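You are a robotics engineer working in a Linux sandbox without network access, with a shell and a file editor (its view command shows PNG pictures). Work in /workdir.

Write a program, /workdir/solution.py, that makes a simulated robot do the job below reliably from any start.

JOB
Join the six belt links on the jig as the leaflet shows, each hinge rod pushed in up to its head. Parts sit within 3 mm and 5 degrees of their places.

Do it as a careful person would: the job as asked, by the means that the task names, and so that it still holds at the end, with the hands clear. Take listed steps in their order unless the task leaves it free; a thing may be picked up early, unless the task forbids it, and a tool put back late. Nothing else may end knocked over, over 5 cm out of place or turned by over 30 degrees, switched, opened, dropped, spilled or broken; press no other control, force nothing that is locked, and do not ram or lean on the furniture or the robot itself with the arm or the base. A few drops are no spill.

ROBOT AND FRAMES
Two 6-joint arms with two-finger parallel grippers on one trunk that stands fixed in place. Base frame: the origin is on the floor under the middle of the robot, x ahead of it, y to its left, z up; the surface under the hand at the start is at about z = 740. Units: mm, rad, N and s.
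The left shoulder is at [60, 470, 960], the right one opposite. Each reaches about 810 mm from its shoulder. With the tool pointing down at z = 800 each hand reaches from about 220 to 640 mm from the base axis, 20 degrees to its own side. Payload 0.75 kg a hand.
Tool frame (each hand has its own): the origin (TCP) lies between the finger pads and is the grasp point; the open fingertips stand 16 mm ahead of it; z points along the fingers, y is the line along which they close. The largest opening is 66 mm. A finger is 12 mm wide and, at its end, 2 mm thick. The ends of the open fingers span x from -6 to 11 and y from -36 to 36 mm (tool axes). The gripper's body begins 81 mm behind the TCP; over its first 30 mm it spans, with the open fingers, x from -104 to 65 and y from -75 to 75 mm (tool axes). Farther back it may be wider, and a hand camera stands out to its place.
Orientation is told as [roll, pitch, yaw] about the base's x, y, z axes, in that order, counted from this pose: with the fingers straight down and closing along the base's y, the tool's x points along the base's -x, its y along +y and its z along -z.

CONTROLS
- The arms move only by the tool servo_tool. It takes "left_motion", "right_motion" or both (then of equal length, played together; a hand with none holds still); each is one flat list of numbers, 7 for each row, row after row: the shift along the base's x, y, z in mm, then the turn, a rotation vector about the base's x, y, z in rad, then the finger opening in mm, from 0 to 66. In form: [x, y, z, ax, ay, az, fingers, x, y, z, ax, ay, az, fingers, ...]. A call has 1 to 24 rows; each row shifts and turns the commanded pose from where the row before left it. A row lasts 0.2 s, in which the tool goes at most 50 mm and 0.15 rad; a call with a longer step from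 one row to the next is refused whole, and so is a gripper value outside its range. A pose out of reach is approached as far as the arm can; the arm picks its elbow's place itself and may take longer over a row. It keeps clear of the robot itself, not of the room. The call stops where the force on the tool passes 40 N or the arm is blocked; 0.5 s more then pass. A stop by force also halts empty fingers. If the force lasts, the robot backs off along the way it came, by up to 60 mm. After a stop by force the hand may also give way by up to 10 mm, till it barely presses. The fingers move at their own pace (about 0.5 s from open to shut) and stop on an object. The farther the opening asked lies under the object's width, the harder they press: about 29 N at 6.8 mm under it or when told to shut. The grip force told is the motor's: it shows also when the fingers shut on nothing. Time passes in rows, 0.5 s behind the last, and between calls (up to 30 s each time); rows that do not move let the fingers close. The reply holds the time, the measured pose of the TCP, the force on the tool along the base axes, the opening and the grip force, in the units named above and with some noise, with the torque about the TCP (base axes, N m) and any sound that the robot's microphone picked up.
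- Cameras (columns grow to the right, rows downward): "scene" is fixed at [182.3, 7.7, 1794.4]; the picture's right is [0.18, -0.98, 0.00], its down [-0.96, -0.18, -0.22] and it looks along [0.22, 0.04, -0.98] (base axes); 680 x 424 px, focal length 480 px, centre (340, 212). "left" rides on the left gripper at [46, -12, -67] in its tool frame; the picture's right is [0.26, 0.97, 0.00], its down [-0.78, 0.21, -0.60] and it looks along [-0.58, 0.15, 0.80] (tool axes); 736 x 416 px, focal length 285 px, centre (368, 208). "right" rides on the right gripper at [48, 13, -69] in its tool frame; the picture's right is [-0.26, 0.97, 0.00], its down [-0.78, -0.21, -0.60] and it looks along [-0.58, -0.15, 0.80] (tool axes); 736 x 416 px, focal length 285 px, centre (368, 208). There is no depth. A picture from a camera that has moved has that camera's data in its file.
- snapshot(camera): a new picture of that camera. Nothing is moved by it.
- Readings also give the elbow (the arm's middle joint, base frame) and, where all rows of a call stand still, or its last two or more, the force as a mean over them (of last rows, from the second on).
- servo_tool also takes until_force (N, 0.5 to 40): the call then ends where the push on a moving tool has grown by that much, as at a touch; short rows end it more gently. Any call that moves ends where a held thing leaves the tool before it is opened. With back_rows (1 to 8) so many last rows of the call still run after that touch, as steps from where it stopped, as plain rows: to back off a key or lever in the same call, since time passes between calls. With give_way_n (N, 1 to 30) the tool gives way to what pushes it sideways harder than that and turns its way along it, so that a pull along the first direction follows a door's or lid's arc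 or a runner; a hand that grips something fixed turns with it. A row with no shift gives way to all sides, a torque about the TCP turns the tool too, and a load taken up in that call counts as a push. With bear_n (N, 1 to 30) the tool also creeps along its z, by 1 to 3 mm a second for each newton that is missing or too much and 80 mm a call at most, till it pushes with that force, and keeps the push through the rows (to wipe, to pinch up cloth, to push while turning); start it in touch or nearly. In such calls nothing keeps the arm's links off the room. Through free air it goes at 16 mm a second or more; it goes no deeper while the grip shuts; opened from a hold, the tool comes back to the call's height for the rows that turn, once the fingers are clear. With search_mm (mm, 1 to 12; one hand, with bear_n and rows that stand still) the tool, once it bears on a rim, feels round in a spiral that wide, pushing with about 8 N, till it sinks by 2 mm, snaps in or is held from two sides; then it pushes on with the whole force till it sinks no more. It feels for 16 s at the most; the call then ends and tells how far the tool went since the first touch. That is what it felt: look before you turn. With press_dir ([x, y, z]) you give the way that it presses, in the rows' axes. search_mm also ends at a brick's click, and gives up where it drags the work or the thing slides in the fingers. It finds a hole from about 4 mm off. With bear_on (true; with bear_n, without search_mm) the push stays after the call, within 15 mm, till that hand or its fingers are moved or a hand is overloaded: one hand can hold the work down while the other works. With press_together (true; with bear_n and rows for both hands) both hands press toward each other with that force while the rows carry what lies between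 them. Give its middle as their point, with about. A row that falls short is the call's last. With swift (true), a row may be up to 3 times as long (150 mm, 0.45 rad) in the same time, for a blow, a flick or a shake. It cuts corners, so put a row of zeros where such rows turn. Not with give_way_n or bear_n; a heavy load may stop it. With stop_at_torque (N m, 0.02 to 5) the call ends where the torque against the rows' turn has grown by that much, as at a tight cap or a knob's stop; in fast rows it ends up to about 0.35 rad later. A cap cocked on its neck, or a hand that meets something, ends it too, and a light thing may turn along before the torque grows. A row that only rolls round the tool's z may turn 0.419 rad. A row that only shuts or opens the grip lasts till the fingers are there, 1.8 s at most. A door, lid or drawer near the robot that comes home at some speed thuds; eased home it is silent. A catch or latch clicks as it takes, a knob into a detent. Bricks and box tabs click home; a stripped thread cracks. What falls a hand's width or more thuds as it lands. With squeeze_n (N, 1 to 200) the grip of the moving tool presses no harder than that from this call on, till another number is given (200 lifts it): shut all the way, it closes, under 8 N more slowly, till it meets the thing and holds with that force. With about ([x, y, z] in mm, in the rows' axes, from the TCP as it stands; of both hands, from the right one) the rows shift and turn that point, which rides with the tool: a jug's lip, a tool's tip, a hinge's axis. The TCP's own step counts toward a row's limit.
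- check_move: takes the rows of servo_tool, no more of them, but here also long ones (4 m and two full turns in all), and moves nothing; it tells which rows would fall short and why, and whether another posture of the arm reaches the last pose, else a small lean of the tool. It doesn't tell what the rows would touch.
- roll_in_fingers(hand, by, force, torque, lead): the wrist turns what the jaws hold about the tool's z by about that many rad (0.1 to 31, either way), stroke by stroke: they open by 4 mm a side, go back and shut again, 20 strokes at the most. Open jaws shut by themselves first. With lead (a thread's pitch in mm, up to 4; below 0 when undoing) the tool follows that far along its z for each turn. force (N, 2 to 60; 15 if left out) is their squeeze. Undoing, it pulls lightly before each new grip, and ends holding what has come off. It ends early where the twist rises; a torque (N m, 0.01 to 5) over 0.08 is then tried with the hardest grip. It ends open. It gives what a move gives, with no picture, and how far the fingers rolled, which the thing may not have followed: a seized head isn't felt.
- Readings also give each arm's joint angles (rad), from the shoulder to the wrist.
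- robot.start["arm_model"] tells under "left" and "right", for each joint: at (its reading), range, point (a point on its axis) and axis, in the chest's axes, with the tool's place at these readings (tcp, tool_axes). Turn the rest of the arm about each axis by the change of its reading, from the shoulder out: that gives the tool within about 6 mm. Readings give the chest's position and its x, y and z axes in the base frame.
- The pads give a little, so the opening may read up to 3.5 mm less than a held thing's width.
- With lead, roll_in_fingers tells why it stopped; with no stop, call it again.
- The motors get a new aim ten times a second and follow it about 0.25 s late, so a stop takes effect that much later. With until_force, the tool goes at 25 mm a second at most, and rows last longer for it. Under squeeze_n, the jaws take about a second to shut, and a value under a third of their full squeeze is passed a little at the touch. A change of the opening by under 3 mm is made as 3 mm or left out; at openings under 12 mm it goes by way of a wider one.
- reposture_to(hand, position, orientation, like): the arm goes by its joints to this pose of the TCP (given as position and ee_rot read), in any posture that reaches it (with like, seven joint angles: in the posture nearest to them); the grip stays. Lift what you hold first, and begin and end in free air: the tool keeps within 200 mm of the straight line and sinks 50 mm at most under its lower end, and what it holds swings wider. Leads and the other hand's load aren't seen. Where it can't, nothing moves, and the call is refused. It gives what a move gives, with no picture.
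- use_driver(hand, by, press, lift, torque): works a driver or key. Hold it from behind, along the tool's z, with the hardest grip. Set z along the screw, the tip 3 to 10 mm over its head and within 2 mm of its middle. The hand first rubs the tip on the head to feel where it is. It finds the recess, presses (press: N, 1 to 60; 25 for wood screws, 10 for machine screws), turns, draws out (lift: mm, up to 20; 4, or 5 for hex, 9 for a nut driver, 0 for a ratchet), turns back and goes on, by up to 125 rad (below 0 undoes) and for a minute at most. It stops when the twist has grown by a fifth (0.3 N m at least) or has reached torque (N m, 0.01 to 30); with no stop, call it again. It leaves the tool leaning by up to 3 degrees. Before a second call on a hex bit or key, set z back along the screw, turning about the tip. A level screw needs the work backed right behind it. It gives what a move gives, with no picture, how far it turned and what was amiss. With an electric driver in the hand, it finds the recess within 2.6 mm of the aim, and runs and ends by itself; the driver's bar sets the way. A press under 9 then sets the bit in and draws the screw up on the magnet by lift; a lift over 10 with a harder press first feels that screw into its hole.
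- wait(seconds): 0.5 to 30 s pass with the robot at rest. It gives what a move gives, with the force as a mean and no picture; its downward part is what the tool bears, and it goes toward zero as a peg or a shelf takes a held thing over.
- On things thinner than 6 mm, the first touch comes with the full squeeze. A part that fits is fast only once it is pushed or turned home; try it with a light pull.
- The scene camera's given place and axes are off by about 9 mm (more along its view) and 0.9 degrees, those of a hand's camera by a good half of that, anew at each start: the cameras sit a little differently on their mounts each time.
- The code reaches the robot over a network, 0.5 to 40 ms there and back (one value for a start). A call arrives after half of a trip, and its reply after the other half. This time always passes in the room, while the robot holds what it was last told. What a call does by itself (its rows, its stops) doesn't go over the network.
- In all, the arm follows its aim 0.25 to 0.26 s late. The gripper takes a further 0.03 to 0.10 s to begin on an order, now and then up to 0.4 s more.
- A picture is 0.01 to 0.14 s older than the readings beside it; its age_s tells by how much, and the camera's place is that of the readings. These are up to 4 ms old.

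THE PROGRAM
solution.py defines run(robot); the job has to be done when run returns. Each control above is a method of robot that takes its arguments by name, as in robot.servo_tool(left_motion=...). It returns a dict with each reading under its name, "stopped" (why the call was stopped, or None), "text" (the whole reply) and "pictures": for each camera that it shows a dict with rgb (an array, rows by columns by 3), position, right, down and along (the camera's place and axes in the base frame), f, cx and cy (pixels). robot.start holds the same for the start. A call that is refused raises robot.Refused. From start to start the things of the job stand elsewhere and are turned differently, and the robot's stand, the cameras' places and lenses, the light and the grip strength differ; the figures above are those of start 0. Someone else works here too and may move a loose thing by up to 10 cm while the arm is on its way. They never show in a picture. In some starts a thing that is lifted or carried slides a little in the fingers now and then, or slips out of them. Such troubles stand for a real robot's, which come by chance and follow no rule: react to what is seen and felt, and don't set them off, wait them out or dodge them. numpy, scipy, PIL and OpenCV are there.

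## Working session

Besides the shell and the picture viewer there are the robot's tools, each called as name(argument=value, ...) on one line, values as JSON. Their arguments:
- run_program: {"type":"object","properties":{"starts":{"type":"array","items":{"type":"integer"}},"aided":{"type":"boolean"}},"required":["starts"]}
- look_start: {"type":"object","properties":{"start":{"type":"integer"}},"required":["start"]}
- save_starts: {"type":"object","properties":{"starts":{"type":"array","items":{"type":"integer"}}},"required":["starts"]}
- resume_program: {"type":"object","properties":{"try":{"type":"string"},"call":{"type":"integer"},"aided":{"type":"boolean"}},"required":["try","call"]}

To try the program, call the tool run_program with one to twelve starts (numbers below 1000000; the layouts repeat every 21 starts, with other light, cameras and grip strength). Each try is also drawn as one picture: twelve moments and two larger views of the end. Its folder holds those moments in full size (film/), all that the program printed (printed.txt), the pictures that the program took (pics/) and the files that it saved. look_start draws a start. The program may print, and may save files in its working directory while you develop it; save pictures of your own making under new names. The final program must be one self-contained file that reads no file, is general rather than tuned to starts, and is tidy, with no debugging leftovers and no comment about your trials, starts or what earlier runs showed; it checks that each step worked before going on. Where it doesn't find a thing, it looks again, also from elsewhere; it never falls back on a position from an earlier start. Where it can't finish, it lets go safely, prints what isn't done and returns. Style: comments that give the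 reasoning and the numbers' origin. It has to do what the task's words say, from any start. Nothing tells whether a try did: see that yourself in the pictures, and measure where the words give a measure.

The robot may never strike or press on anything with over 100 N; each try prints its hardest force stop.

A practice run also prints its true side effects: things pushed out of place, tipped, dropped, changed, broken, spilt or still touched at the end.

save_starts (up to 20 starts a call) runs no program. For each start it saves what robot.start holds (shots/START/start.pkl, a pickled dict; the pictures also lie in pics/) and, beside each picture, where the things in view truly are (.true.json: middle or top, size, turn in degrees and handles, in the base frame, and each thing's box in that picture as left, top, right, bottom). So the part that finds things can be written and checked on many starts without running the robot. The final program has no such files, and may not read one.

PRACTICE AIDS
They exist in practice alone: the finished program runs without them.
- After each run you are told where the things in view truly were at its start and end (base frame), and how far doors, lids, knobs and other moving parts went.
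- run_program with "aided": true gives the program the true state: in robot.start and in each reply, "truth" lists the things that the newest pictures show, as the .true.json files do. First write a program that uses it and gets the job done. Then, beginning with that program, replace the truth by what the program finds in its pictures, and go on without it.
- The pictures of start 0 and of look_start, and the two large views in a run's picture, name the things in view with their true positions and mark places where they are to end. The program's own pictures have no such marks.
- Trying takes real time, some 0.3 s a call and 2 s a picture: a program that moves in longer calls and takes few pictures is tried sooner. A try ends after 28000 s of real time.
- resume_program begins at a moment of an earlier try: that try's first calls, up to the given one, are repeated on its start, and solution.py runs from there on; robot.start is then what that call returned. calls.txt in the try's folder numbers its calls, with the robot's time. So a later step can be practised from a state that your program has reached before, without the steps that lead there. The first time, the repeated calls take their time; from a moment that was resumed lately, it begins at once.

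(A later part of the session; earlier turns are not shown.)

```bash
cd /workdir && cat src/50_arm.py src/60_room.py
```

```text
# ---------------------------------------------------------------- arms

# Lengths and joint ranges as robot.start["arm_model"] gives them. The joints are counted as
# waist, shoulder, elbow, forearm roll, wrist bend, wrist roll. The wrist is kept bent by
# 0.2 rad at least: when it is straight, its two roll joints swing wildly.
UPPER, KINK, FOREARM, HAND = np.hypot(300, 60), np.arctan2(60, 300), 300.0, 199.7
LOWEST = np.array([-3.05, -1.81, 0.04, -3.05, 0.2, -3.05])
HIGHEST = np.array([3.05, 1.22, 3.10, 3.05, 2.19, 3.05])
STRETCH = UPPER + FOREARM - 2.5         # the wrist's farthest, with the elbow still a bit bent
DOWN = np.diag([-1.0, 1.0, -1.0])       # the tool's axes at roll, pitch and yaw 0
OPEN = 66.0
# By how much a moving joint trails its aim for friction: three quarters of what was measured,
# so that making up for it never overshoots.
FRICTION = np.array([0.003, 0.011, 0.005, 0.004, 0.004, 0.004])


def leaning(direction, lean):
    """Tool axes that close across a direction, with the wrist leaning back from it."""
    return rot("z", direction) @ rot("y", -lean) @ DOWN


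def facing(T):
    """The direction across which a tool closes, as leaning() takes it."""
    return heading(T) - np.pi / 2


def forward(shoulder, q):
    """The poses of the forearm (at the elbow) and of the tool for these joint angles."""
    upper = rot("z", q[0]) @ rot("y", q[1] + KINK)
    fore = pose(shoulder + UPPER * upper[:, 2], rot("z", q[0]) @ rot("y", q[1] + q[2]))
    wrist = pose((0, 0, FOREARM), rot("z", q[3]) @ rot("y", q[4]) @ rot("z", q[5]))
    return fore, fore @ wrist @ pose((0, 0, HAND))


def inverse(shoulder, T):
    """Joint angles, elbow up, and the wrist's distance, for one tool pose or an array of them."""
    w = T[..., :3, 3] - HAND * T[..., :3, 2] - shoulder
    distance = np.linalg.norm(w, axis=-1)
    cosine = (distance ** 2 - UPPER ** 2 - FOREARM ** 2) / (2 * UPPER * FOREARM)
    bend = np.arccos(np.clip(cosine, -1, 1))
    waist = np.arctan2(w[..., 1], w[..., 0])
    tilt = (np.arctan2(np.hypot(w[..., 0], w[..., 1]), w[..., 2])
            - np.arctan2(FOREARM * np.sin(bend), UPPER + FOREARM * np.cos(bend)))
    fore = Rotation.from_euler("ZY", np.c_[np.ravel(waist), np.ravel(tilt + bend)]).inv()
    M = fore.as_matrix().reshape(np.shape(waist) + (3, 3)) @ T[..., :3, :3]
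    return np.stack([waist, tilt - KINK, bend + KINK, np.arctan2(M[..., 1, 2], M[..., 0, 2]),
                     np.arccos(np.clip(M[..., 2, 2], -1, 1)),
                     np.arctan2(M[..., 2, 1], -M[..., 2, 0])], axis=-1), distance


class Arm:
    """One arm, moved by the true poses of its tool, in the frame of the scene camera's map.

    The true pose differs from the readings by an offset in each joint and by the map's shift;
    both are learnt from pictures of the jig. What that leaves over at the latest picture is
    kept as a local correction.
    """

    def __init__(self, robot, hand):
        self.robot, self.hand = robot, hand
        self.side = 1 if hand == "left" else -1
        self.shoulder = (np.array(robot.start["chest position"])
                         + robot.start["arm_model"][hand]["point"][1])
        self.offsets, self.shift, self.local = np.zeros(6), np.zeros(3), np.zeros(6)
        self.sightings = []
        self.take(robot.start)
        self.aim, self.width = self.read, OPEN      # as last told
        self.goal = self.angles                     # where the joints are meant to be
        self.way = np.zeros(6)                      # -1 to 1: how each joint moved last
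        self.lag = np.zeros(6)                      # how far the aim must lead, beyond friction
        self.mount = None                           # the camera, in the tool's frame
        self.load = None                            # the held Thing, posed in the tool's frame

    def take(self, reply):
        turn = Rotation.from_euler("xyz", reply[self.hand + "_ee_rot"]).as_matrix()
        self.read = pose(reply[self.hand + "_position"], turn @ DOWN)
        self.angles = inverse(self.shoulder, self.read)[0]
        self.opening = reply[self.hand + "_width"]
        self.force = np.array(reply[self.hand + "_wrist_force"])

    def true_pose(self, angles):
        T = shifted(forward(self.shoulder, angles + self.offsets)[1], self.shift)
        return nudged(T, self.local)

    @property
    def tool(self):
        return self.true_pose(self.angles)

    def solve(self, T):
        """Motor angles and the wrist's distance for true tool poses."""
        T = np.array(T)
        T[..., :3, 3] -= self.shift + self.local[:3]
        T[..., :3, :3] = Rotation.from_rotvec(-self.local[3:]).as_matrix() @ T[..., :3, :3]
        q, distance = inverse(self.shoulder, T)
        return q - self.offsets, distance

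    def strain(self, T, spare=1.0):
        """How awkward poses are: 0 if easy, infinite if too near the end of the arm's range."""
        q, distance = self.solve(T)
        within = ((q > LOWEST + 0.1 * spare) & (q < HIGHEST - 0.1 * spare)).all(-1)
        cost = np.maximum(distance - 560, 0) / 20 + 5 * np.maximum(0.5 - q[..., 4], 0)
        return np.where(within & (distance < STRETCH - 6 * spare), cost, np.inf)

    def raised(self, T, by):
        """The pose so much higher, and drawn in if the arm would be too short for that."""
        if by <= 0:
            return T
        T = shifted(T, by * UP)
        q, distance = self.solve(T)
        return shifted(T, -max(distance - STRETCH + 6, 0) * rot("z", q[0])[:, 0])

    def aimed(self, target, direction, lean, distance):
        """The tool's pose at which its camera has a point in view from so far off."""
        R = leaning(direction, lean)
        # 0.38 rad off the tool's z, the camera looks just under its own fingertips.
        eye = target - distance * R @ rot("y", -0.38)[:, 2]
        return pose(eye - R @ self.mount[:3, 3], R)

    def correct(self, true):
        """Takes the tool to be at this pose now."""
        self.local = np.zeros(6)
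        self.local = step(self.tool, true)

    def learn(self, true):
        """Fits the joint offsets and the map's shift to all poses seen at the jig so far."""
        if all(np.abs(self.angles - q).max() > 0.08 for q, _ in self.sightings):
            self.sightings.append((self.angles, true))
        # Expected sizes of the nine unknowns, and of what they leave unexplained (mm, rad).
        sizes = np.array([0.012, 0.012, 0.012, 0.035, 0.035, 0.035, 25, 25, 8])
        noise = np.array([1.5, 1.5, 1.5, 0.007, 0.007, 0.007])

        def misfit(x):
            misses = [step(shifted(forward(self.shoulder, q + x[:6])[1], x[6:]), T) / noise
                      for q, T in self.sightings]
            return np.concatenate(misses + [x / sizes])

        x = least_squares(misfit, np.r_[self.offsets, self.shift], x_scale=sizes).x
        self.offsets, self.shift = x[:6], x[6:]
        self.correct(true)

    def move(self, path, pace=30.0, width=None, **options):
        """Goes through true poses at so many mm a row; returns why it stopped, or None."""
        self.width = self.width if width is None else width
        rows, last = [], self.true_pose(self.goal)
        for T in path:
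            way = step(last, T)
            for point in between(last, T, int(max(norm(way[:3]) / pace, norm(way[3:]) / 0.11)) + 1):
                if np.isinf(self.strain(point, spare=0)):
                    raise Mishap(f"the {self.hand} arm can't reach")
                rows.append(self.solve(point)[0])
            last = T
        return self.play(rows, **options)

    def play(self, goals, **options):
        rows = []
        for q in goals:
            self.way = np.clip(self.way + (q - self.goal) / 0.002, -1, 1)
            aim = q + self.lag + FRICTION * self.way
            aim[2] = max(aim[2], KINK + 0.1)        # the elbow is never told to lock straight
            aim = forward(self.shoulder, np.clip(aim, LOWEST - (0, 0, 0, 0, 0.1, 0), HIGHEST))[1]
            way = step(self.aim, aim)
            count = int(max(norm(way[:3]) / 49, norm(way[3:]) / 0.148)) + 1     # a row's limits
            rows += [[*(way / count), self.width]] * count
            self.aim, self.goal = aim, q
        for k in range(0, len(rows), 24):
            motion = {self.hand + "_motion": np.ravel(rows[k:k + 24]).tolist()}
            reply = self.robot.servo_tool(**motion, **options)
            self.take(reply)
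            stopped = reply["stopped"] or ("out of reach" in reply["text"] and "out of reach")
            if stopped:
                # The rows left undone aren't told, so the aim is taken to be at the hand.
                self.aim, self.goal = self.read, self.angles
                self.way, self.lag = np.zeros(6), np.zeros(6)
                return stopped
        return None

    def go(self, path, pace=30.0, width=None):
        """A move that is meant to touch nothing."""
        stopped = self.move(path, pace, width)
        if stopped:
            raise Mishap(f"the {self.hand} arm stopped: {stopped}")

    def pause(self, seconds=0.5):
        self.take(self.robot.wait(seconds=seconds))

    def grip(self, width, rows=5):
        """Opens or shuts the fingers, which may be up to 1 s in starting and travelling."""
        self.width = width
        self.play([self.goal] * rows)

    def holds(self, thickness, play=1.5):
        """The pads give, so the opening may read 3.5 mm under the width of what is held."""
        return max(thickness - 3.5, 2) < self.opening < thickness + play

    def tip_height(self, T):
        """How far the fingers' lowest corner would be over the table at the pose T."""
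        return apply(T, finger_skin(self.opening))[:, 2].min() - TABLE

    def allow_for_lag(self, share=1.0):
        self.lag += share * np.clip(self.goal - self.angles, -0.04, 0.04)

    def miss(self, T, point=(0, 0, 0)):
        """From where a point of the tool is to where it would be at the pose T."""
        return apply(T, point) - apply(self.tool, point)

    def creep(self, T, tolerance=3.0, stride=12.0):
        """Goes to T in short moves, each of which makes up for the miss of the one before."""
        start = self.true_pose(self.goal)
        stages = between(start, T, int(norm(step(start, T)[:3]) / stride) + 1)
        for k, stage in enumerate(stages + [T] * 3):
            if k >= len(stages) and norm(self.miss(T)) < tolerance:
                break
            self.allow_for_lag(0.7 if k else 0)
            self.go([stage], pace=8)

    def approach(self, T, way, tolerance, point=FINGER_TIP, run=24.0, tries=8):
        """Comes to T along a direction, and again, till a point of the tool is near that line.

        The joints stick, so small corrections at the goal do nothing or too much; but the
        same run-up ends at the same place within a millimetre, and so does what follows it.
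        """
        for _ in range(tries):
            self.go([shifted(T, -run * way)] * 2 + between(shifted(T, -run * way), T, 6), pace=12)
            miss = self.miss(T, point)
            along, turn = miss @ way, step(self.tool, T)[3:]
            if norm(miss - along * way) < tolerance and abs(along) < 2.5 and norm(turn) < 0.02:
                return True
            self.allow_for_lag(1.0 if norm(miss) > 3 else 0.6)
        return False


# ---------------------------------------------------------------- what stands where

SLOTS = [pose(((k - 2.5) * PITCH, 0, 0)) for k in range(6)]                     # on the jig
HINGES = [pose(((k - 2) * PITCH, -HALF_WIDTH + 0.5, HINGE_Z)) for k in range(5)]    # rods, home
FOREARM_SKIN = np.array([(x, y, z) for x in (-30, 30) for y in (-30, 30) for z in range(0, 331, 30)])


class Room:
    """The arms, what is known of the things on the table, and ways between them."""

    def __init__(self, robot):
        self.robot = robot
        self.arms = [Arm(robot, hand) for hand in HANDS]
        self.jig = self.table = None
        self.leaflet, self.rest = [], []
        self.loose = []                         # links and rods that are still to be used
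        self.spotted = []                       # those of them that a hand's camera has found
        self.belt, self.hinged = [], {}         # links on the jig, and rods in them by hinge
        self.closed = set()                     # hinges whose rod was seen to be home
        self.lost = []                          # parts as they were last known, to be looked for
        self.ghosts = []                        # parts that a closer look showed not to be there
        self.mishaps = 0

    def other(self, arm):
        return self.arms[arm is self.arms[0]]

    def things(self, *without):
        everything = ([self.jig] + self.leaflet + self.rest + self.loose + self.belt
                      + list(self.hinged.values()))
        return [t for t in everything if t is not None and t not in without]

    def lying_about(self, *shapes):
        return [thing for thing in self.loose if thing.shape in shapes]

    def lacks(self, shape):
        """Whether fewer loose parts of a shape are known than the job still needs."""
        needed = (len(HINGES) - len(self.hinged) if shape is ROD
                  else BELT[len(self.belt):].count(shape.colour))
        return len(self.lying_about(shape)) < needed

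    def forget(self, thing):
        self.loose = [t for t in self.loose if t is not thing]
        self.spotted = [t for t in self.spotted if t is not thing]

    def hand_parts(self, arm):
        load = [(arm.load.shape, arm.tool @ arm.load.T)] if arm.load else []
        return [(GRIPPER, arm.tool)] + fingers(arm.tool, arm.opening) + load

    def room_for(self, arm, T, width, things, load=None):
        """The clearance of a gripper at T, of its forearm and of what it holds."""
        fore = shifted(forward(arm.shoulder, arm.solve(T)[0] + arm.offsets)[0], arm.shift)
        body = np.r_[apply(T, BODY_SKIN), apply(fore, FOREARM_SKIN)]
        tips = apply(T, finger_skin(width))
        if tips[:, 2].min() < TABLE:        # short of that, the fingers may graze the table
            return 0.0
        held = apply(T @ load.T, load.shape.skin) if load else np.zeros((0, 3))
        return min(body[:, 2].min() - TABLE,
                   clearance(np.r_[body, tips, held], [*things, (BEAM, pose(arm.shift))]))

    def inland(self, point):
        """How far a point lies inside the table's edges."""
        cell = np.clip((point[:2] - PLAN[0, 0]) / CELL, 0, np.array(self.table.shape) - 1)
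        return self.table[tuple(cell.astype(int))]

    # ------------------------------------------------------------ travelling

    def arc(self, arm, A, B, pull):
        """Poses from A to B that swing the wrist about the shoulder, drawn in on the way."""
        ends = []
        for T in (A, B):
            w = T[:3, 3] - HAND * T[:3, 2] - arm.shoulder - arm.shift
            waist = np.arctan2(w[1], w[0])
            ends.append([waist, np.hypot(w[0], w[1]), T[2, 3], wrap(facing(T) - waist)])
        a, b = np.array(ends)
        tilts = [pose(R=rot("z", -facing(T)) @ T[:3, :3]) for T in (A, B)]
        length = max(abs(b[0] - a[0]) * 700, abs(b[1] - a[1]) + 2 * pull, abs(b[2] - a[2]),
                     abs(b[3] + b[0] - a[3] - a[0]) * 200, norm(step(*tilts)) * 200)
        count, path = int(length / 24) + 1, []
        for k, tilt in enumerate(between(*tilts, count), 1):
            waist, radius, z, turn = a + (b - a) * k / count
            radius -= pull * np.sqrt(abs(np.sin(np.pi * k / count)))
            R = rot("z", waist + turn) @ tilt[:3, :3]
            p = arm.shoulder + arm.shift + radius * rot("z", waist)[:, 0] + HAND * R[:, 2]
            path.append(pose((p[0], p[1], z), R))
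        return path

    def route(self, arm, goal, width):
        """The lowest free way to goal, as a rise and a path; a thing that slips falls little."""
        start = arm.tool
        things = self.things() + self.hand_parts(self.other(arm))
        ends = [self.room_for(arm, T, width, things, arm.load) for T in (start, goal)]
        for margin in (18, 8, 3):
            for rise, pull in sorted(itertools.product((0, 20, 40, 70, 110, 160), (0, 40, 90, 150)),
                                     key=lambda c: c[0] + 0.5 * c[1]):
                z = min(start[2, 3], goal[2, 3]) + rise
                A, B = (arm.raised(T, z - T[2, 3]) for T in (start, goal))
                path = self.arc(arm, A, B, pull) + between(B, goal, int(rise / 24) + 1)
                if np.isinf(arm.strain([A] + path, spare=0.2)).any():
                    continue
                if np.abs(np.diff(arm.solve([A] + path)[0], axis=0)).max() > 0.6:
                    continue        # a roll joint would have to go round the other way
                if arm.load and min(self.inland((T @ arm.load.T)[:3, 3]) for T in path) < min(
                        60, *(self.inland((T @ arm.load.T)[:3, 3]) - 10 for T in (start, goal))):
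                    continue        # what slips must not fall off the table
                # Near its ends the way can't be freer than they are.
                if all(self.room_for(arm, T, width, things, arm.load) >= min(
                        [margin] + [room - 1 + norm(step(T, end)[:3]) / 5
                                    for room, end in zip(ends, (start, goal))]) for T in path):
                    return A, path
        return None

    def try_to_travel(self, arm, goal, width=None):
        """Takes a hand through free air, if there is a way; an empty one may stand up for it."""
        width = arm.width if width is None else width
        for via in (False, True):
            if via and not arm.load:
                self.stand_up(arm)
            route = self.route(arm, goal, max(width, arm.width))
            if route:
                # Rising leaves the soft joints at their lowest, so what is learnt of their lag
                # here keeps the hand at or over its way.
                if route[0][2, 3] > arm.tool[2, 3] + 1:
                    arm.go([route[0]])
                    arm.allow_for_lag()
                arm.go(route[1], width=width)
                return True
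        return False

    def travel(self, arm, goal, width=None):
        if not self.try_to_travel(arm, goal, width):
            raise Mishap(f"the {arm.hand} hand finds no free way")

    def stand_up(self, arm):
        """Brings a hand upright and high over the table, at an easy reach."""
        here = arm.angles[0]
        goal = pose(arm.shoulder + arm.shift + (*(380 * rot("z", here)[:2, 0]), 0), leaning(here, 0))
        route = self.route(arm, goal, arm.width)
        if route:
            arm.go([route[0]] + route[1])

    def withdraw(self, arm):
        """Takes a hand that is among things a little way out, to where there is most room."""
        here, things = arm.tool, self.things()

        def room(way):
            poses = [shifted(here, k * way) for k in (10, 25, 45)]
            if np.isinf(arm.strain(poses, spare=0.1)).any():
                return -np.inf
            return sum(self.room_for(arm, T, arm.opening, things, arm.load) for T in poses)

        if here[2, 3] < JIG_Z + 90:
            inward = -rot("z", arm.angles[0])[:, 0]
            ways = [UP, -here[:3, 2], (2 * UP + inward) / 2.2, (UP + 2 * inward) / 2.2]
            way = max(ways, key=lambda way: room(way) + 10 * way[2])
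            if np.isfinite(room(way)):
                arm.move([shifted(here, 45 * way)], pace=8)

    def park(self, *arms):
        """Takes hands to the side, out of the scene camera's view; one may bar the other's way."""
        for arm in arms * 2:
            goal = pose(arm.shoulder + arm.shift + (100, arm.side * 270, 40),
                        leaning(arm.side * 1.2, 0))
            if norm(arm.miss(goal)) > 60:
                self.try_to_travel(arm, goal)

    # ------------------------------------------------------------ looking

    def picture(self, camera):
        return self.robot.snapshot(camera=camera)["pictures"][camera]

    def view(self, arm, *without):
        """A new picture from a hand, with all known things but these as screens."""
        arm.pause()
        screens = (fingers(arm.tool, arm.opening) + self.things(*without)
                   + [Thing(*part) for part in self.hand_parts(self.other(arm))[:3]])
        return View(self.picture(arm.hand), arm.tool @ arm.mount, screens)

    def calibrate(self, arm):
        """Finds the camera's place on the hand from the fingers, dark against the table."""
        for reach, turn in ((340, 0), (380, -0.5), (420, -0.3), (340, -0.8)):
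            R = leaning(arm.side * turn, 0)
            self.travel(arm, pose(arm.shoulder + reach * rot("z", arm.side * turn)[:, 0] + 40 * UP, R))
            arm.pause()
            picture = self.picture(arm.hand)
            view = View(picture, inv(arm.read) @ told_camera(picture))
            # The task's "good half" of 9 mm and 0.9 degrees, most of it along the view.
            fit = Fit([view], fingers(np.eye(4), arm.opening, FINGERS),
                      pose(FINGER_TIP, view.camera[:3, :3]), (3, 3, 8, 0.006, 0.006, 0.006), 3)
            if fit.score > 0.7:
                arm.mount = inv(fit.move) @ view.camera
                return
        raise Mishap(f"the {arm.hand} camera doesn't show its fingers")

    def sight_jig(self, arm, view=None, doubt=(4, 0.015)):
        """Sets right where the hand is taken to be, by the jig and the links on it."""
        parts = [self.jig] + self.belt
        view = view or self.view(arm)
        view.screens = [part for part in view.screens if part not in parts]
        for wider in (1, 2.5):
            fit = Fit([view], parts, arm.tool, wider * np.repeat(doubt, 3),
                      search=4 if wider * doubt[0] > 2 else 0)
            seen = fit.score > 0.55 and fit.count > 40
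            if seen:
                view.follow(inv(fit.move))
                (arm.learn if fit.count > 250 else arm.correct)(inv(fit.move) @ arm.tool)
                break
        view.screens += parts
        return seen

    def get_bearings(self, arm):
        """Looks at the jig from high up and from three sides, which ties the arm to the map."""
        seen = 0
        for turn, lean, height in ((-0.5, 0.3, 170), (0.3, 0.45, 130), (-1.1, 0.5, 110),
                                   (-0.7, 0.2, 220), (0, 0.4, 170), (-0.3, 0.6, 110)):
            direction = heading(self.jig.T) + arm.side * turn
            for aside in range(60, 400, 40):
                goal = pose(apply(self.jig.T, (-arm.side * aside, 0, height))
                            - height * np.tan(lean + 0.3) * rot("z", direction)[:, 0],
                            leaning(direction, lean))
                if arm.strain(goal, spare=2) < 1.5 and self.room_for(
                        arm, goal, OPEN, self.things()) >= 40:
                    self.travel(arm, goal)
                    seen += self.sight_jig(arm, doubt=(6, 0.025) if seen else (18, 0.035))
                    break
            if seen == 3:
                return
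        if not seen:
            raise Mishap(f"the {arm.hand} camera doesn't find the jig")

    def locate_jig(self, view):
        """If the scene camera's view doesn't show the jig, each hand looks from high up."""
        jig = find_jig(view)
        for arm, reach in itertools.product(self.arms, (380, 480)):
            direction = -arm.side * 0.7
            goal = pose(arm.shoulder + reach * rot("z", direction)[:, 0] + 60 * UP,
                        leaning(direction, 0))
            if jig is None and self.try_to_travel(arm, goal):
                view = self.view(arm)
                jig = find_jig(view)
                self.park(arm)
        if jig is None:
            raise Mishap("the jig isn't to be seen")
        self.jig, self.table = Thing(JIG, jig), find_table(view, jig)

    def resting(self, view, thing):
        """A part as it would be if it lay level, on the table or in the rest, where it shows."""
        def at(z):
            return view.ground(view.project(thing.T[:3, 3])[0], z)[:2]

        if thing.shape is not ROD:
            return Thing(thing.shape, flat(*at(TABLE), TABLE, heading(thing.T)))
        if any((np.abs(apply(inv(rest.T), thing.middle)[:2]) < (100, 35)).all()
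               for rest in self.rest):
            return Thing(ROD, flat(*at(ROD_Z), ROD_Z, heading(thing.T)))
        return Thing(ROD, lying(*at(TABLE + HEAD_RADIUS), heading(thing.T)))

    def survey(self):
        """Finds the loose things anew in the scene camera's picture."""
        self.park(*self.arms)
        view = View(self.picture("scene"))
        if self.jig is None:
            self.locate_jig(view)
        leaflet, rest = find_leaflet(view, self.jig.T), find_rest(view)
        self.leaflet = self.leaflet if leaflet is None else [Thing(LEAFLET, leaflet)]
        self.rest = self.rest if rest is None else [Thing(REST, rest)]
        view.screens = [self.jig] + self.belt
        known = covered(view, [self.jig] + self.leaflet + self.belt + list(self.hinged.values()))
        rods = [self.resting(view, Thing(ROD, T)) for T in find_rods(view, ROD_Z, known)]
        # The rods in the rest all point the same way; the surest of them tells which.
        stored = [rod for rod in rods if rod.T[2, 3] == ROD_Z]
        for rod in stored:
            if rod.T[:3, 1] @ stored[0].T[:3, 1] < -0.9:
                rod.T = rod.T @ END_FOR_END
        self.loose = list(self.spotted)
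        links = [Thing(shape, T) for colour, shape in LINKS.items() if self.lacks(shape)
                 for T in find_links(view, colour, known)]
        for thing in links + rods:
            if self.lacks(thing.shape) and not any(
                    thing.is_at(other) for other in self.spotted + self.ghosts):
                self.loose.append(thing)
```

```bash
cd /workdir && cat src/70_plan.py src/75_rodplan.py
```

```text
# ---------------------------------------------------------------- planning a link's moves

HALF_TURN = pose(R=rot("z", np.pi))
LEANS = np.radians([0, 10, 20, 28, 35, 41, 46])     # more would put the camera on the table
HOVER = 55.0                    # from here the hand's camera shows all of a link
OPENING = 22.0                  # fits between a link's knuckles, and between two ribs


class Hold:
    """How a tool grips a part: its pose in the part's frame, and the width gripped."""

    def __init__(self, tip, direction, lean, thickness, cost, roll=0.0):
        R = leaning(direction, lean)
        # tip is where the fingertips' lower corner goes; their middle is 5 mm from it.
        self.T = pose(np.array(tip) + UP * 5 * np.sin(lean) - R @ FINGER_TIP, R)
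        # A tool may come in rolled about its x; the part then tilts to it as the fingers shut.
        self.before = self.T @ pose((0, 0, 11), rot("x", roll)) @ pose((0, 0, -11))
        self.thickness, self.cost = thickness, cost + abs(lean - 0.45)
        self.openings = (OPENING + 6,) if roll else (OPENING, thickness + 8)
        self.play = 8 if roll else 1.5      # how much wider it may read before it is lifted


def rib_holds(colour):
    """The tips stay 4 mm over the body, or 17 mm under a tall rib's top; the middle is best."""
    z = max(BODY_Z + 4, RIB_TOP[colour] - 17)
    return [Hold((0, along, z), np.pi / 2, lean, 4.4, abs(along - 5) / 30)
            for lean in LEANS for along in (-26, -14, 0, 8, 17, 27)]


RIB_HOLDS = {colour: rib_holds(colour) for colour in RIB_TOP}
# For a far link that lies across the arm; it is only taken to another spot in these ways.
KNUCKLE_HOLDS = [Hold((-27, y, 3), 0, lean, 12.2, 2 + abs(y) / 40)
                 for lean in LEANS[:-1] for y in (35.4, 7.1, -21.2)]
TILTING_HOLDS = [Hold((0, y, RIB_TOP["white"] - 15), np.pi / 2, lean, 4.4,
                      2 + 4 * abs(roll) + abs(y) / 30, roll)
                 for roll in (-0.6, -0.5, -0.35, 0.35, 0.5, 0.6) for y in (-27, -15, 0, 15, 27)
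                 for lean in (0.1, 0.4)]


# By the head, 3 mm behind its shoulder: deep, or with the fingertips 1 mm over the table.
# An upright hand meets the links' ribs before the rod is home, which costs a second move.
ROD_HOLDS = [Hold((0, -3 - 5 * np.cos(lean), z), np.pi / 2, lean, 2 * HEAD_RADIUS,
                  cost + 0.4 * (lean < 0.3))
             for lean in LEANS[:-1] for z, cost in ((-5 - 5 * np.sin(lean), 0), (-4.5, 0.5 + lean))]
# For a rod that has fallen so that its head can't be had; it is only taken to another spot.
SHAFT_HOLDS = [Hold((0, y, -3), direction, lean, 5.5, 3) for y in (15, 32, 50)
               for direction in (np.pi / 2, -np.pi / 2) for lean in (0, 0.35)]
# Shut fingers behind the head; leaning by over 20 degrees, they touch it with their very tips.
ROD_PUSHES = [Hold((0, -HEAD - 5 * np.cos(lean), -2 - 10 * np.sin(lean)), np.pi / 2, lean, 0, 0)
              for lean in LEANS[2:]]
THREADED = 50.0                 # so far in, a rod lies in four knuckles and holds by itself


def holds_of(thing):
    colour = thing.shape.colour
    if thing.shape is ROD:
        return ROD_HOLDS + SHAFT_HOLDS
    return RIB_HOLDS[colour] + KNUCKLE_HOLDS + (TILTING_HOLDS if colour == "white" else [])


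def tightness(room):
    """What it costs to have only so many mm of room; the hand is placed to about 2 mm."""
    return np.inf if room < 3 else max(12 - room, 0) / 3


class Pick:
    """A way to take a part: arm and hold, opening, way in, and the slide before the lift."""

    def __init__(self, arm, thing, tool, hold, cost):
        self.arm, self.thing, self.tool, self.hold, self.cost = arm, thing, tool, hold, cost
        self.width = self.way = self.slide = None


class Planner:
    """Chooses arms and holds. The arms are short, so many parts go by a free spot first."""

    def __init__(self, room):
        self.room = room
        self.failed = []        # tool poses of picks that went wrong
        self.chosen = []        # places where links were set aside; they may stay there

    def grudge(self, tool):
        return 2 * sum(norm(step(tool, T) / np.repeat((12, 0.1), 3)) < 1 for T in self.failed)

    def rough_picks(self, thing):
        """Picks within reach, the cheapest first, not yet checked for room."""
        picks, holds = [], holds_of(thing)
        turns = [np.eye(4)] if thing.shape is ROD else [np.eye(4), HALF_TURN]
        for arm, turn in itertools.product(self.room.arms, turns):
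            tools = thing.T @ turn @ np.array([hold.before for hold in holds])
            strains = np.maximum(arm.strain(tools), arm.strain(pose(UP * 25) @ tools))
            picks += [Pick(arm, thing, tool, hold, hold.cost + strain + self.grudge(tool))
                      for tool, hold, strain in zip(tools, holds, strains) if np.isfinite(strain)]
        return sorted(picks, key=lambda pick: pick.cost)

    def work_out(self, pick, things):
        """Finds a pick's opening, way in and way out; returns what its tightness costs."""
        arm, tool, best = pick.arm, pick.tool, -np.inf
        for width, way in itertools.product(pick.hold.openings, (-UP, tool[:3, 2])):
            if best >= 12 or np.isinf(arm.strain(shifted(tool, -HOVER * way), spare=0.5)):
                continue
            room = np.inf
            for back in (0, 12, 24, 40, HOVER):
                if room >= 3:
                    T = shifted(tool, -back * way)
                    room = min(room, self.room.room_for(arm, T, width, things))
            if room > best + 1:
                best, pick.width, pick.way = room, width, way
        pick.slide = self.way_out(pick, things) if best >= 3 else None
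        return np.inf if pick.slide is None else tightness(best) + norm(pick.slide) / 30

    def way_out(self, pick, things):
        """The shortest slide over the table after which the part can be lifted freely."""
        load = Thing(pick.thing.shape, inv(pick.hold.T))

        def room(T):
            return self.room.room_for(pick.arm, T, pick.hold.thickness, things, load)

        start = room(pick.tool)
        slides = [length * rot("z", heading(self.room.jig.T) + k * np.pi / 4)[:, 0]
                  for length in (10, 20, 32, 46) for k in (0, 4, 1, 3, 5, 7, 2, 6)]
        for slide in [np.zeros(3)] + slides:
            out = shifted(pick.tool, slide + 3 * UP)
            rise = between(out, shifted(out, 60 * UP), 5)
            # A part that touches others only has to gain room as it rises.
            needs = np.full(5, 8) if slide.any() else np.minimum(start + 6 * np.arange(1, 6), 5)
            if (np.isfinite(pick.arm.strain([out] + rise, spare=0.5)).all()
                    and all(room(T) > need for T, need in zip(rise, needs))
                    and all(room(T) > min(start, 4) - 1 for T in between(pick.tool, out, 3))):
                return slide
        return None

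    def picks(self, thing, things=None, most=None):
        """Picks that fit and are nearly as good as the best, the cheapest first."""
        things = self.room.things(thing) if things is None else things
        found = []
        for pick in self.rough_picks(thing):
            if found and pick.cost > min(p.cost for p in found) + 3 or len(found) == most:
                break
            pick.cost += self.work_out(pick, things)
            if np.isfinite(pick.cost):
                found.append(pick)
        return sorted(found, key=lambda pick: pick.cost)

    def setting(self, arm, tool, things):
        """What it costs to bring the tool straight down to this pose and to open it there."""
        poses = [shifted(tool, UP * up) for up in (0, 20, HOVER)]
        cost = arm.strain(poses).max()
        for T in poses:
            if np.isfinite(cost):
                cost += tightness(self.room.room_for(arm, T, OPENING, things)) / 2
        return cost

    def spots(self, things):
        """Places (x, y) on the table, well inside its edges and clear of all things."""
        grid = (slice(None, None, 12),) * 2
        points = PLAN[grid][self.room.table[grid] > 70]
        points = points[np.linalg.norm(points - self.room.jig.T[:2, 3], axis=1) < 450]
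        return [p for p in points
                if clearance(np.array([(*p, TABLE + 10), (*p, TABLE + 40)]), things, 50) > 45]

    def places_for(self, arm):
        """Where a hand can set down what it holds, the easiest first."""
        things, held = self.room.things(), arm.tool @ arm.load.T
        turns = heading(held) + np.array((0, -0.5, 0.5, -1, 1))
        places = [lying(*p, a) if arm.load.shape is ROD else flat(*p, TABLE, a)
                  for p in self.spots(things) for a in turns]
        costs = [arm.strain(shifted(T @ inv(arm.load.T), 5 * UP)) + norm(step(held, T)[:2]) / 100
                 for T in places]
        found = []
        for k in np.argsort(costs):
            if len(found) < 3 and clearance(apply(places[k], arm.load.shape.skin), things) > 20:
                if self.setting(arm, shifted(places[k] @ inv(arm.load.T), 5 * UP), things) < 4:
                    found.append(places[k])
        return found

    def by_a_spot(self, picks, goal, onward, things, places):
        """The best (cost, pick, place) from which a part can go on to goal in one move.

        onward lists (cost, arm, hold) for that move; places are the poses to choose from.
        """
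        def serves(arm, hold):
            return len(places) and arm.tip_height(places[0] @ hold.T) > 0

        picks = [pick for pick in picks if serves(pick.arm, pick.hold)]
        onward = [way for way in onward if serves(*way[1:])]
        if not picks or not onward:
            return np.inf, None, None
        thing = picks[0].thing
        turned = np.array([places] if thing.shape is ROD else [places, places @ HALF_TURN])
        there = np.array([pick.cost + pick.arm.strain(places @ pick.hold.T) for pick in picks])
        back = np.array([cost + arm.strain(turned @ hold.T).min(0) for cost, arm, hold in onward])
        detour = sum(np.linalg.norm(places[:, :2, 3] - T[:2, 3], axis=1) for T in (thing.T, goal))
        least = there.min(0) + back.min(0) + detour / 150
        best = (np.inf, None, None)
        for k in np.argsort(least):
            if least[k] >= best[0] - 0.3:
                break
            free = clearance(apply(places[k], thing.shape.skin), things)
            if free < 15:
                continue
            first, pick = min(((picks[j].cost + self.setting(
                picks[j].arm, places[k] @ picks[j].hold.T, things), picks[j])
                for j in np.argsort(there[:, k])[:3]), key=lambda f: f[0])
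            second = min(onward[j][0] + self.setting(onward[j][1], T @ onward[j][2].T, things)
                         for j in np.argsort(back[:, k])[:3] for T in turned[:, k])
            cost = first + second + detour[k] / 150 + max(30 - free, 0) / 15
            best = (cost, pick, places[k]) if cost < best[0] else best
        return best

    def seated(self, slot):
        return Thing(LINKS[BELT[slot]], self.room.jig.T @ SLOTS[slot])

    def link_move(self, link, slot, direct=True):
        """(cost, pick, place) of the best next move of a link; no place means its slot."""
        holds, seat = RIB_HOLDS[link.shape.colour], self.room.jig.T @ SLOTS[slot]
        things = self.room.things(link) + [self.seated(k) for k in range(len(self.room.belt), slot)]
        seats = [(hold.cost + self.setting(arm, seat @ hold.T, things), arm, hold)
                 for arm in self.room.arms for hold in holds]
        seats = [s for s in seats if np.isfinite(s[0])]
        picks = self.picks(link)
        moves = [(pick.cost + cost + norm(step(link.T, seat)[:2]) / 150, pick, None)
                 for pick in picks for cost, arm, hold in seats
                 if direct and arm is pick.arm and hold is pick.hold]
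        # A second grasp is worth as much as a tight or a far-stretched first one.
        if picks and seats and min([m[0] for m in moves], default=np.inf) > 6:
            places = np.array([flat(*p, TABLE, a) for p in self.spots(things)
                               for a in np.arange(16) * np.pi / 8])
            cost, pick, place = self.by_a_spot(picks, seat, seats, things, places)
            moves.append((cost + 3, pick, place))
        return min(moves, key=lambda m: m[0], default=(np.inf, None, None))

    def next_link_move(self):
        """(pick, place) of the next move: a link for the next slot, or one that is in the way."""
        room, slot = self.room, len(self.room.belt)
        placed, links = self.seated(slot), room.lying_about(*LINKS.values())
        wanted = room.lying_about(placed.shape)
        # What lies askew may lie on another part or on the jig, so it goes first.
        moves = [self.link_move(link, slot) for link in wanted]
        moves = [move for move in moves if np.isfinite(move[0])]
        _, pick, place = min(moves, key=lambda m: (not m[1].thing.askew, m[0]), default=(None,) * 3)
        if pick is None:
            others = [link for link in links if link not in wanted and any(
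                self.picks(other, room.things(other, link), most=1) for other in wanted)]
        else:
            others = [link for link in links if place is None and link is not pick.thing
                      and self.boxed_in(link, placed, pick.thing)]
        for link in [link for link in links if link.askew and link not in wanted] + others:
            later = [k for k in range(slot + 1, len(BELT)) if BELT[k] == link.shape.colour]
            cost, *aside = self.link_move(link, min(later, default=slot), direct=False)
            if np.isfinite(cost):
                self.chosen.append(aside[1])
                return aside
        return pick, place

    def boxed_in(self, link, placed, gone):
        """Whether a link would be much harder to get once another one is placed."""
        if norm(step(link.T, placed.T)[:2]) > 220 or any(
                norm(step(link.T, T)[:2]) < 25 for T in self.chosen):
            return False
        things = self.room.things(link, gone)
        now, then = (min([pick.cost for pick in self.picks(link, t, most=6)], default=np.inf)
                     for t in (things, things + [placed]))
        return then > now + 1.5

    # ------------------------------------------------------------ rods

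    def runs(self, hinge, holds, backs, width, without):
        """(cost, arm, hold, home) of ways to move along a hinge, from and to so far out.

        A rod is round, so the tool may be rolled about it, toward its own shoulder.
        """
        things, found = self.room.things(*without), []
        for arm, hold, roll in itertools.product(self.room.arms, holds, (0, 0.25, 0.5, 0.7)):
            rolled = pose(R=rot("y", -arm.side * roll))
            home = self.room.jig.T @ HINGES[hinge] @ rolled
            poses = [home @ pose((0, -back, 0)) @ hold.T for back in backs]
            # The other hand will watch from its own side; if this camera looks at the rod from
            # that side too, the two views cross too flatly to place the point.
            x, _, z = (rolled @ hold.T @ arm.mount)[:3, 3]
            alike = max(arm.side * np.arctan2(x, z) - 0.25, 0)
            cost = hold.cost + 1.5 * roll + 5 * alike + arm.strain(poses).max()
            if np.isfinite(cost):
                cost += tightness(min(self.room.room_for(arm, T, width, things) for T in poses))
                found.append((cost, arm, hold, home))
        return sorted((f for f in found if np.isfinite(f[0])), key=lambda f: f[0])

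    def next_rod_move(self, hinge):
        """(pick, home, place) of the next move; a rod goes to a place if it needs another hold."""
        room = self.room
        picks = [pick for rod in room.lying_about(ROD) for pick in self.picks(rod)]
        picks = [pick for pick in picks if pick.thing.askew] or picks
        runs = self.runs(hinge, ROD_HOLDS, (SHAFT + 35, SHAFT - THREADED), OPENING,
                         [pick.thing for pick in picks if pick.thing.askew])
        moves = [(pick.cost + cost, pick, home, None) for pick in picks
                 for cost, arm, hold, home in runs if arm is pick.arm and hold is pick.hold]
        if picks and runs and min([m[0] for m in moves], default=np.inf) > 4:
            rod = min(picks, key=lambda pick: pick.cost).thing
            things = room.things(rod)
            places = np.array([lying(*p, heading(room.jig.T) + a) @ pose((0, -30, 0))
                               for p in self.spots(things) for a in np.arange(-3, 4) * 0.4])
            cost, pick, place = self.by_a_spot([p for p in picks if p.thing is rod], runs[0][3],
                                               [run[:3] for run in runs], things, places)
            moves.append((cost + 1, pick, None, place))
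        return min(moves, key=lambda m: m[0], default=(0, None, None, None))[1:]

    # ------------------------------------------------------------ looking

    def lookouts(self, arm, target, busy):
        """Poses from which a hand's camera sees a point past the parts busy, the best first."""
        found, things = [], self.room.things() + busy
        screens = [(shape, P) for shape, P in things if shape is not ROD]
        for turn, lean, distance in itertools.product((0.6, 0.9, 1.2, 1.5), (0.3, 0.5, 0.7),
                                                      (160, 190, 220, 260, 300)):
            T = arm.aimed(target, heading(self.room.jig.T) - arm.side * turn, lean, distance)
            eye = (T @ arm.mount)[:3, 3]
            cost = arm.strain(T, spare=1.5) / 2 + abs(turn - 1.1) + abs(lean - 0.6) + distance / 60
            hidden = any(shape.hides(apply(inv(P), eye), apply(inv(P), [target]))[0]
                         for shape, P in screens)
            if np.isfinite(cost) and not hidden and self.room.room_for(arm, T, OPEN, things) > 30:
                found.append((cost, T))
        return [T for _, T in sorted(found, key=lambda f: f[0])]

    def overlooks(self, target):
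        """(arm, pose) from which a camera looks down on a point, from various sides.

        The fingers stay 130 mm over the table, higher than a link that lies on top of the belt.
        """
        found = []
        for arm, turn in itertools.product(self.room.arms, (0, -0.8, 0.8)):
            way = target - arm.shoulder
            for lean, distance in itertools.product((0, 0.25, 0.5), (220, 250, 290, 340)):
                T = arm.aimed(target, np.arctan2(way[1], way[0]) + turn, lean, distance)
                if (arm.tip_height(T) > 130 and arm.strain(T, spare=1.5) < 2
                        and self.room.room_for(arm, T, OPEN, self.room.things()) > 30):
                    found.append((distance / 60 + lean + abs(turn), arm, T))
                    break
        return [choice[1:] for choice in sorted(found, key=lambda f: f[0])]
```

```bash
cd /workdir && cat src/80_links.py src/85_rods.py
```

```text
# ---------------------------------------------------------------- taking and setting down

def look_closely(room, pick, doubt, earlier=None):
    """Ties the hand to the part that it is about to take, which also shows that it is there.

    An earlier view, from farther off, makes the part's distance surer.
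    """
    arm, thing = pick.arm, pick.thing
    view = room.view(arm, thing)
    tilt = 0.06 if thing.askew else 0.02
    sigma = (doubt, doubt, doubt / 2, tilt, 1e-6 if thing.shape is ROD else tilt, doubt / 120)
    fit = Fit([view], [thing], thing.T, sigma, search=4 if doubt > 3 else 1)
    if fit.score < 0.45 or fit.count < 40:
        room.lost.append(thing)
        raise Mishap("the part isn't where it was")
    seen = fit.move @ thing.T
    if earlier:
        both = Fit([view, earlier], [(thing.shape, seen)], seen, sigma)
        seen = both.move @ seen if both.score > fit.score - 0.1 else seen
    # The turn on the table is the part's own, as is the tilt of one that lies askew; the rest
    # is the arm's and the map's error.
    turn = (seen[:3, :3] @ thing.T[:3, :3].T if thing.askew
            else rot("z", heading(seen) - heading(thing.T)))
    before, thing.T = thing.T, pose(thing.T[:3, 3], turn @ thing.T[:3, :3])
    pick.tool, pick.way = thing.T @ inv(before) @ pick.tool, turn @ pick.way
    arm.correct(thing.T @ inv(seen) @ arm.tool)
    view.follow(thing.T @ inv(seen))
    return view


def check_link_in_hand(room, arm, needed=True):
    """Measures how a link sits in the fingers, where it can slide and tip but not turn."""
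    view = room.view(arm)
    held = arm.tool @ arm.load.T
    for wider in (1, 2.5):
        fit = Fit([view], [(arm.load.shape, held)], arm.tool @ pose(FINGER_TIP),
                  wider * np.array((3, 1, 3, 0.02, 0.07, 0.02)), search=3)
        if fit.score > 0.45 and fit.count > 40:
            arm.load.T = inv(arm.tool) @ fit.move @ held
            view.screens.append((arm.load.shape, fit.move @ held))
            return view
    if needed or arm.opening < 2:
        raise Mishap("the link isn't in the fingers")
    return view


def take(room, pick):
    """Grips a part and lifts it clear."""
    arm, way = pick.arm, pick.way
    room.travel(arm, shifted(pick.tool, -HOVER * way), pick.width)
    view = look_closely(room, pick, 8)
    arm.allow_for_lag()
    # 24 mm short of the hold the fingertips are still clear of the part.
    arm.approach(shifted(pick.tool, -24 * pick.way), pick.way, 3)
    look_closely(room, pick, 2, view)
    slack = (pick.width - pick.hold.thickness) / 2
    if not arm.approach(shifted(pick.tool, -24 * pick.way), pick.way, min(slack / 3, 2)):
        raise Mishap("the hand doesn't settle over the part")
    arm.go([pick.tool], pace=5)
    if arm.tip_height(pick.tool) > 3:       # lower down, it may be the table that holds it off
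        arm.creep(pick.tool, tolerance=2)
    arm.grip(0)
    if not arm.holds(pick.hold.thickness, 8 if pick.thing.askew else pick.hold.play):
        arm.grip(pick.width)
        arm.go([shifted(pick.tool, -24 * pick.way)], pace=8)
        room.lost.append(pick.thing)
        raise Mishap("the fingers have missed the part")
    room.forget(pick.thing)
    arm.load = Thing(pick.thing.shape, inv(pick.hold.T))
    out = shifted(arm.tool, pick.slide + 3 * UP)
    if pick.slide.any():
        arm.creep(out)
    arm.go([arm.raised(out, 25)], pace=8)
    if not arm.holds(pick.hold.thickness):
        raise Mishap("the part hasn't come up with the fingers")


def let_go(arm):
    """Opens the fingers and takes them straight up."""
    arm.grip(OPENING)
    arm.load = None
    arm.go([arm.raised(arm.true_pose(arm.goal), HOVER)], pace=10)


def set_on_table(room, arm, place):
    room.travel(arm, shifted(place @ inv(arm.load.T), 35 * UP))
    view = None if arm.load.shape is ROD else check_link_in_hand(room, arm, needed=False)
    room.sight_jig(arm, view)
    tool = place @ inv(arm.load.T)
    arm.allow_for_lag()
    arm.approach(shifted(tool, 15 * UP), -UP, 3)
    # The soft joints make 2 mm too deep a light push, but the fingers stay off the table.
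    arm.go([shifted(tool, -min(arm.tip_height(tool) - 0.5, 2) * UP)], pace=4)
    let_go(arm)


def lower_into_slot(room, arm, seat):
    """Lowers the held link onto its teeth; tells whether it went all the way down.

    Its knuckles pass those of its neighbour with 2 mm to spare, from 14 mm over the plate on.
    """
    for height, tolerance in ((30, 2.5), (18, 2.0), (18, 0.9)):
        if height < 30:
            room.sight_jig(arm, check_link_in_hand(room, arm), doubt=(1, 0.005))
        tool, middle = seat @ inv(arm.load.T), arm.load.T[:3, 3]
        arm.approach(shifted(tool, height * UP), -UP, tolerance, middle)
    arm.go([shifted(tool, -1.5 * UP)], pace=3)
    if arm.miss(tool, middle)[2] > -2:
        return True
    arm.go([shifted(tool, 40 * UP)], pace=8)
    return False


def seat_link(room, arm):
    """Sets the held link into the next slot, and checks that it lies there."""
    seat = room.jig.T @ SLOTS[len(room.belt)]
    link = Thing(arm.load.shape, seat)
    # From right over the slot the camera sees little of the jig, so it first looks from the front.
    for back, up in ((55, 35), (35, 45), (75, 60), (15, 45)):
        stand = seat @ pose((0, -back, up)) @ inv(arm.load.T)
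        if np.isfinite(arm.strain(stand)) and room.room_for(
                arm, stand, arm.opening, room.things(), arm.load) > 12:
            room.travel(arm, stand)
            if room.sight_jig(arm, check_link_in_hand(room, arm)):
                break
    else:
        raise Mishap("the jig doesn't show past the link")
    room.travel(arm, shifted(seat @ inv(arm.load.T), 45 * UP))
    arm.allow_for_lag()
    if not any(lower_into_slot(room, arm, seat) for _ in range(4)):
        raise Mishap("the link doesn't go down onto its teeth")
    let_go(arm)
    room.loose.append(link)
    room.lost.append(link)      # till it is seen to lie right
    view = room.view(arm)
    room.sight_jig(arm, view, doubt=(1, 0.005))
    view.screens.remove(link)
    fit = Fit([view], [link], seat, (2, 2, 2, 0.04, 0.04, 0.04), search=2)
    off = offset(seat, fit.move @ seat)
    if fit.score < 0.45 or norm(off[:3]) > 3.5 or norm(off[3:]) > 0.06:
        raise Mishap("the link lies askew on the jig")
    room.forget(link)
    room.lost.remove(link)
    room.belt.append(link)


def move_a_link(room, planner):
    pick, place = planner.next_link_move()
    if pick is None:
        raise Mishap(f"no {BELT[len(room.belt)]} link is to be had")
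    planner.failed.append(pick.tool)
    take(room, pick)
    check_link_in_hand(room, pick.arm)
    planner.failed.pop()
    if place is None:
        seat_link(room, pick.arm)
    else:
        set_on_table(room, pick.arm, place)


# ---------------------------------------------------------------- rods

POINT = np.array([0.0, SHAFT, 0.0])


def drawn_out(home, back):
    return home @ pose((0, -back, 0))


def post_watcher(room, planner, arm, home, way):
    """Brings the other hand's camera to the mouth of a hinge, clear of this hand's way."""
    watcher = room.other(arm)
    busy = [(GRIPPER, T) for T in way] + fingers(way[0], OPENING) + room.hand_parts(arm)
    for T in planner.lookouts(watcher, apply(home, (0, -25, 0)), busy)[:4]:
        if room.try_to_travel(watcher, T, OPEN) and room.sight_jig(watcher):
            return
    raise Mishap("the hinge can't be watched")


def check_rod_in_hand(room, arm, loose=1.0):
    """Measures the held rod with both cameras; its own sees it only between the fingers."""
    own = room.view(arm)
    room.sight_jig(arm, own, (0.7, 0.003))
    views = [room.view(room.other(arm)), own]
    if not room.sight_jig(room.other(arm), views[0], (1, 0.005)):
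        raise Mishap("the belt has been disturbed")
    held = arm.tool @ arm.load.T
    for wider in (loose, 3):
        # Between the pads it can slide and tip, but hardly turn aside.
        fit = Fit(views, [(ROD, held)], held @ pose((0, -HEAD / 2, 0)),
                  wider * np.array((0.7, 2.5, 1.5, 0.04, 1e-6, 0.012)), search=3)
        if fit.score > 0.55 and fit.count > 30:
            arm.load.T = inv(arm.tool) @ fit.move @ held
            return
    raise Mishap("the rod isn't in the fingers")


def start_rod(room, arm, home, aside):
    """Lines the rod up and puts its point into the first knuckle; tells whether it went in.

    The point finds the countersunk hole from 2.7 mm off. Its place is least sure along the
    watcher's line of sight, so that is the way in which it is aimed so many mm aside.
    """
    def tool(back):
        return drawn_out(home, back) @ inv(arm.load.T)

    watcher = room.other(arm)
    sight = apply(inv(home), (watcher.tool @ watcher.mount)[:3, 3]) * (1, 0, 1)
    home = home @ pose(aside * sight / norm(sight))
    for tolerance in (1.5, 0.7, 0.7, 0.7, 0.7):
        arm.approach(tool(SHAFT + 6), home[:3, 1], tolerance, apply(arm.load.T, POINT))
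        check_rod_in_hand(room, arm)
        off = offset(drawn_out(home, 6), arm.tool @ arm.load.T @ pose(POINT))
        if norm(off[[0, 2]]) < 1 and norm(off[[3, 5]]) < 0.025:
            break
    arm.go([tool(SHAFT - 9)], pace=3)
    check_rod_in_hand(room, arm)
    off = offset(home, arm.tool @ arm.load.T @ pose(POINT))
    if off[1] > 5 and norm(off[[0, 2]]) < 3:
        return True
    arm.go([shifted(arm.true_pose(arm.goal), -30 * home[:3, 1])], pace=6)
    return False


def thread(room, planner, arm, hinge, home):
    """Puts the held rod into a hinge, as far as the hand can take it, and lets go."""
    def tool(back):
        return drawn_out(home, back) @ inv(arm.load.T)

    # On the hinge's axis the fingers hide most of the belt from their camera; not so higher up.
    room.travel(arm, arm.raised(tool(SHAFT + 30), 40))
    room.sight_jig(arm)
    room.travel(arm, tool(SHAFT + 30))
    arm.allow_for_lag()
    post_watcher(room, planner, arm, home, [tool(back) for back in (SHAFT + 30, 60, 0)])
    check_rod_in_hand(room, arm, loose=2)
    if not any(start_rod(room, arm, home, aside) for aside in (0, 0, 2, -2)):
        raise Mishap("the rod doesn't go into its hinge")
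    room.hinged[hinge] = rod = Thing(ROD, drawn_out(home, SHAFT - 9))
    try:
        for back in (SHAFT - 22, SHAFT - 36, SHAFT - THREADED, 20, 8, 0):
            if back < SHAFT - THREADED and (np.isinf(arm.strain(tool(back - 4), spare=0.3))
                                            or room.room_for(arm, tool(back), arm.opening,
                                                             room.things(rod)) < 0.5):
                break
            # The soft joints make 3 mm too far a push of some 5 N on the head.
            arm.go([tool(back or -3)], pace=3)
            rod.T = drawn_out(home, back)
            if norm(arm.miss(tool(back), arm.load.T[:3, 3])) > 5:
                break
    finally:
        arm.grip(OPENING)
        arm.load = None
        arm.go([shifted(arm.true_pose(arm.goal), -30 * home[:3, 1] + 10 * UP)], pace=8)
    check_hinge(room, room.other(arm), hinge)


def check_hinge(room, watcher, hinge):
    """Notes whether a rod is in this hinge, and how far it stands out."""
    home = room.jig.T @ HINGES[hinge]
    view = room.view(watcher, room.hinged[hinge])
    if not room.sight_jig(watcher, view, (1, 0.005)):
        raise Mishap("the belt has been disturbed")
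    best = (0, None)
    for back in range(0, 80, 13):
        T = drawn_out(home, back)
        fit = Fit([view], [(ROD, T)], T @ pose((0, back, 0)), (0.5, 6, 0.5, 0.03, 1e-6, 0.03), 1)
        head = apply(fit.move @ T, [(0, y, 0) for y in (-15, -9, -3)])
        # A part of the shaft fits anywhere, so the more of the rod is explained, the better.
        if view.share_of("orange", head) > 0.4 and fit.count * (fit.score - 0.5) > best[0]:
            best = (fit.count * (fit.score - 0.5), fit.move @ T)
    if best[1] is None:
        room.lost.append(room.hinged.pop(hinge))
        raise Mishap("the rod has fallen out of its hinge")
    room.hinged[hinge].T = best[1]
    if offset(home, best[1])[1] > -1.2:
        room.closed.add(hinge)


def push_home(room, planner, hinge):
    """Pushes a rod that stands out with the shut fingertips, and looks at it again."""
    rod = room.hinged[hinge]
    back = max(-offset(room.jig.T @ HINGES[hinge], rod.T)[1], 0)
    runs = planner.runs(hinge, ROD_PUSHES, (back + 35, 0), 0, [rod])
    if not runs:
        raise Mishap("no hand reaches the rod's head")
    _, arm, hold, home = runs[0]
    way = [drawn_out(home, b) @ hold.T for b in (back + 35, back, 0)]
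    room.travel(arm, arm.raised(way[0], 40), 0)
    if not room.sight_jig(arm):
        raise Mishap("the belt doesn't show from before it")
    post_watcher(room, planner, arm, home, way)
    check_hinge(room, room.other(arm), hinge)
    if hinge in room.closed:
        return
    back = max(-offset(home, rod.T)[1], 0)
    room.travel(arm, drawn_out(home, back + 35) @ hold.T)
    arm.allow_for_lag()
    arm.approach(drawn_out(home, back + 8) @ hold.T, home[:3, 1], 1.2)
    arm.go([drawn_out(home, -5) @ hold.T], pace=3)
    rod.T = home
    arm.go([drawn_out(home, 35) @ hold.T], pace=8, width=0)
    check_hinge(room, room.other(arm), hinge)


def move_a_rod(room, planner):
    hinge = min(set(range(len(HINGES))) - room.closed)
    if hinge in room.hinged:
        return push_home(room, planner, hinge)
    pick, home, place = planner.next_rod_move(hinge)
    if pick is None:
        raise Mishap("no rod is to be had")
    planner.failed.append(pick.tool)
    take(room, pick)
    planner.failed.pop()
    if place is None:
        thread(room, planner, pick.arm, hinge, home)
    else:
        set_on_table(room, pick.arm, place)
```

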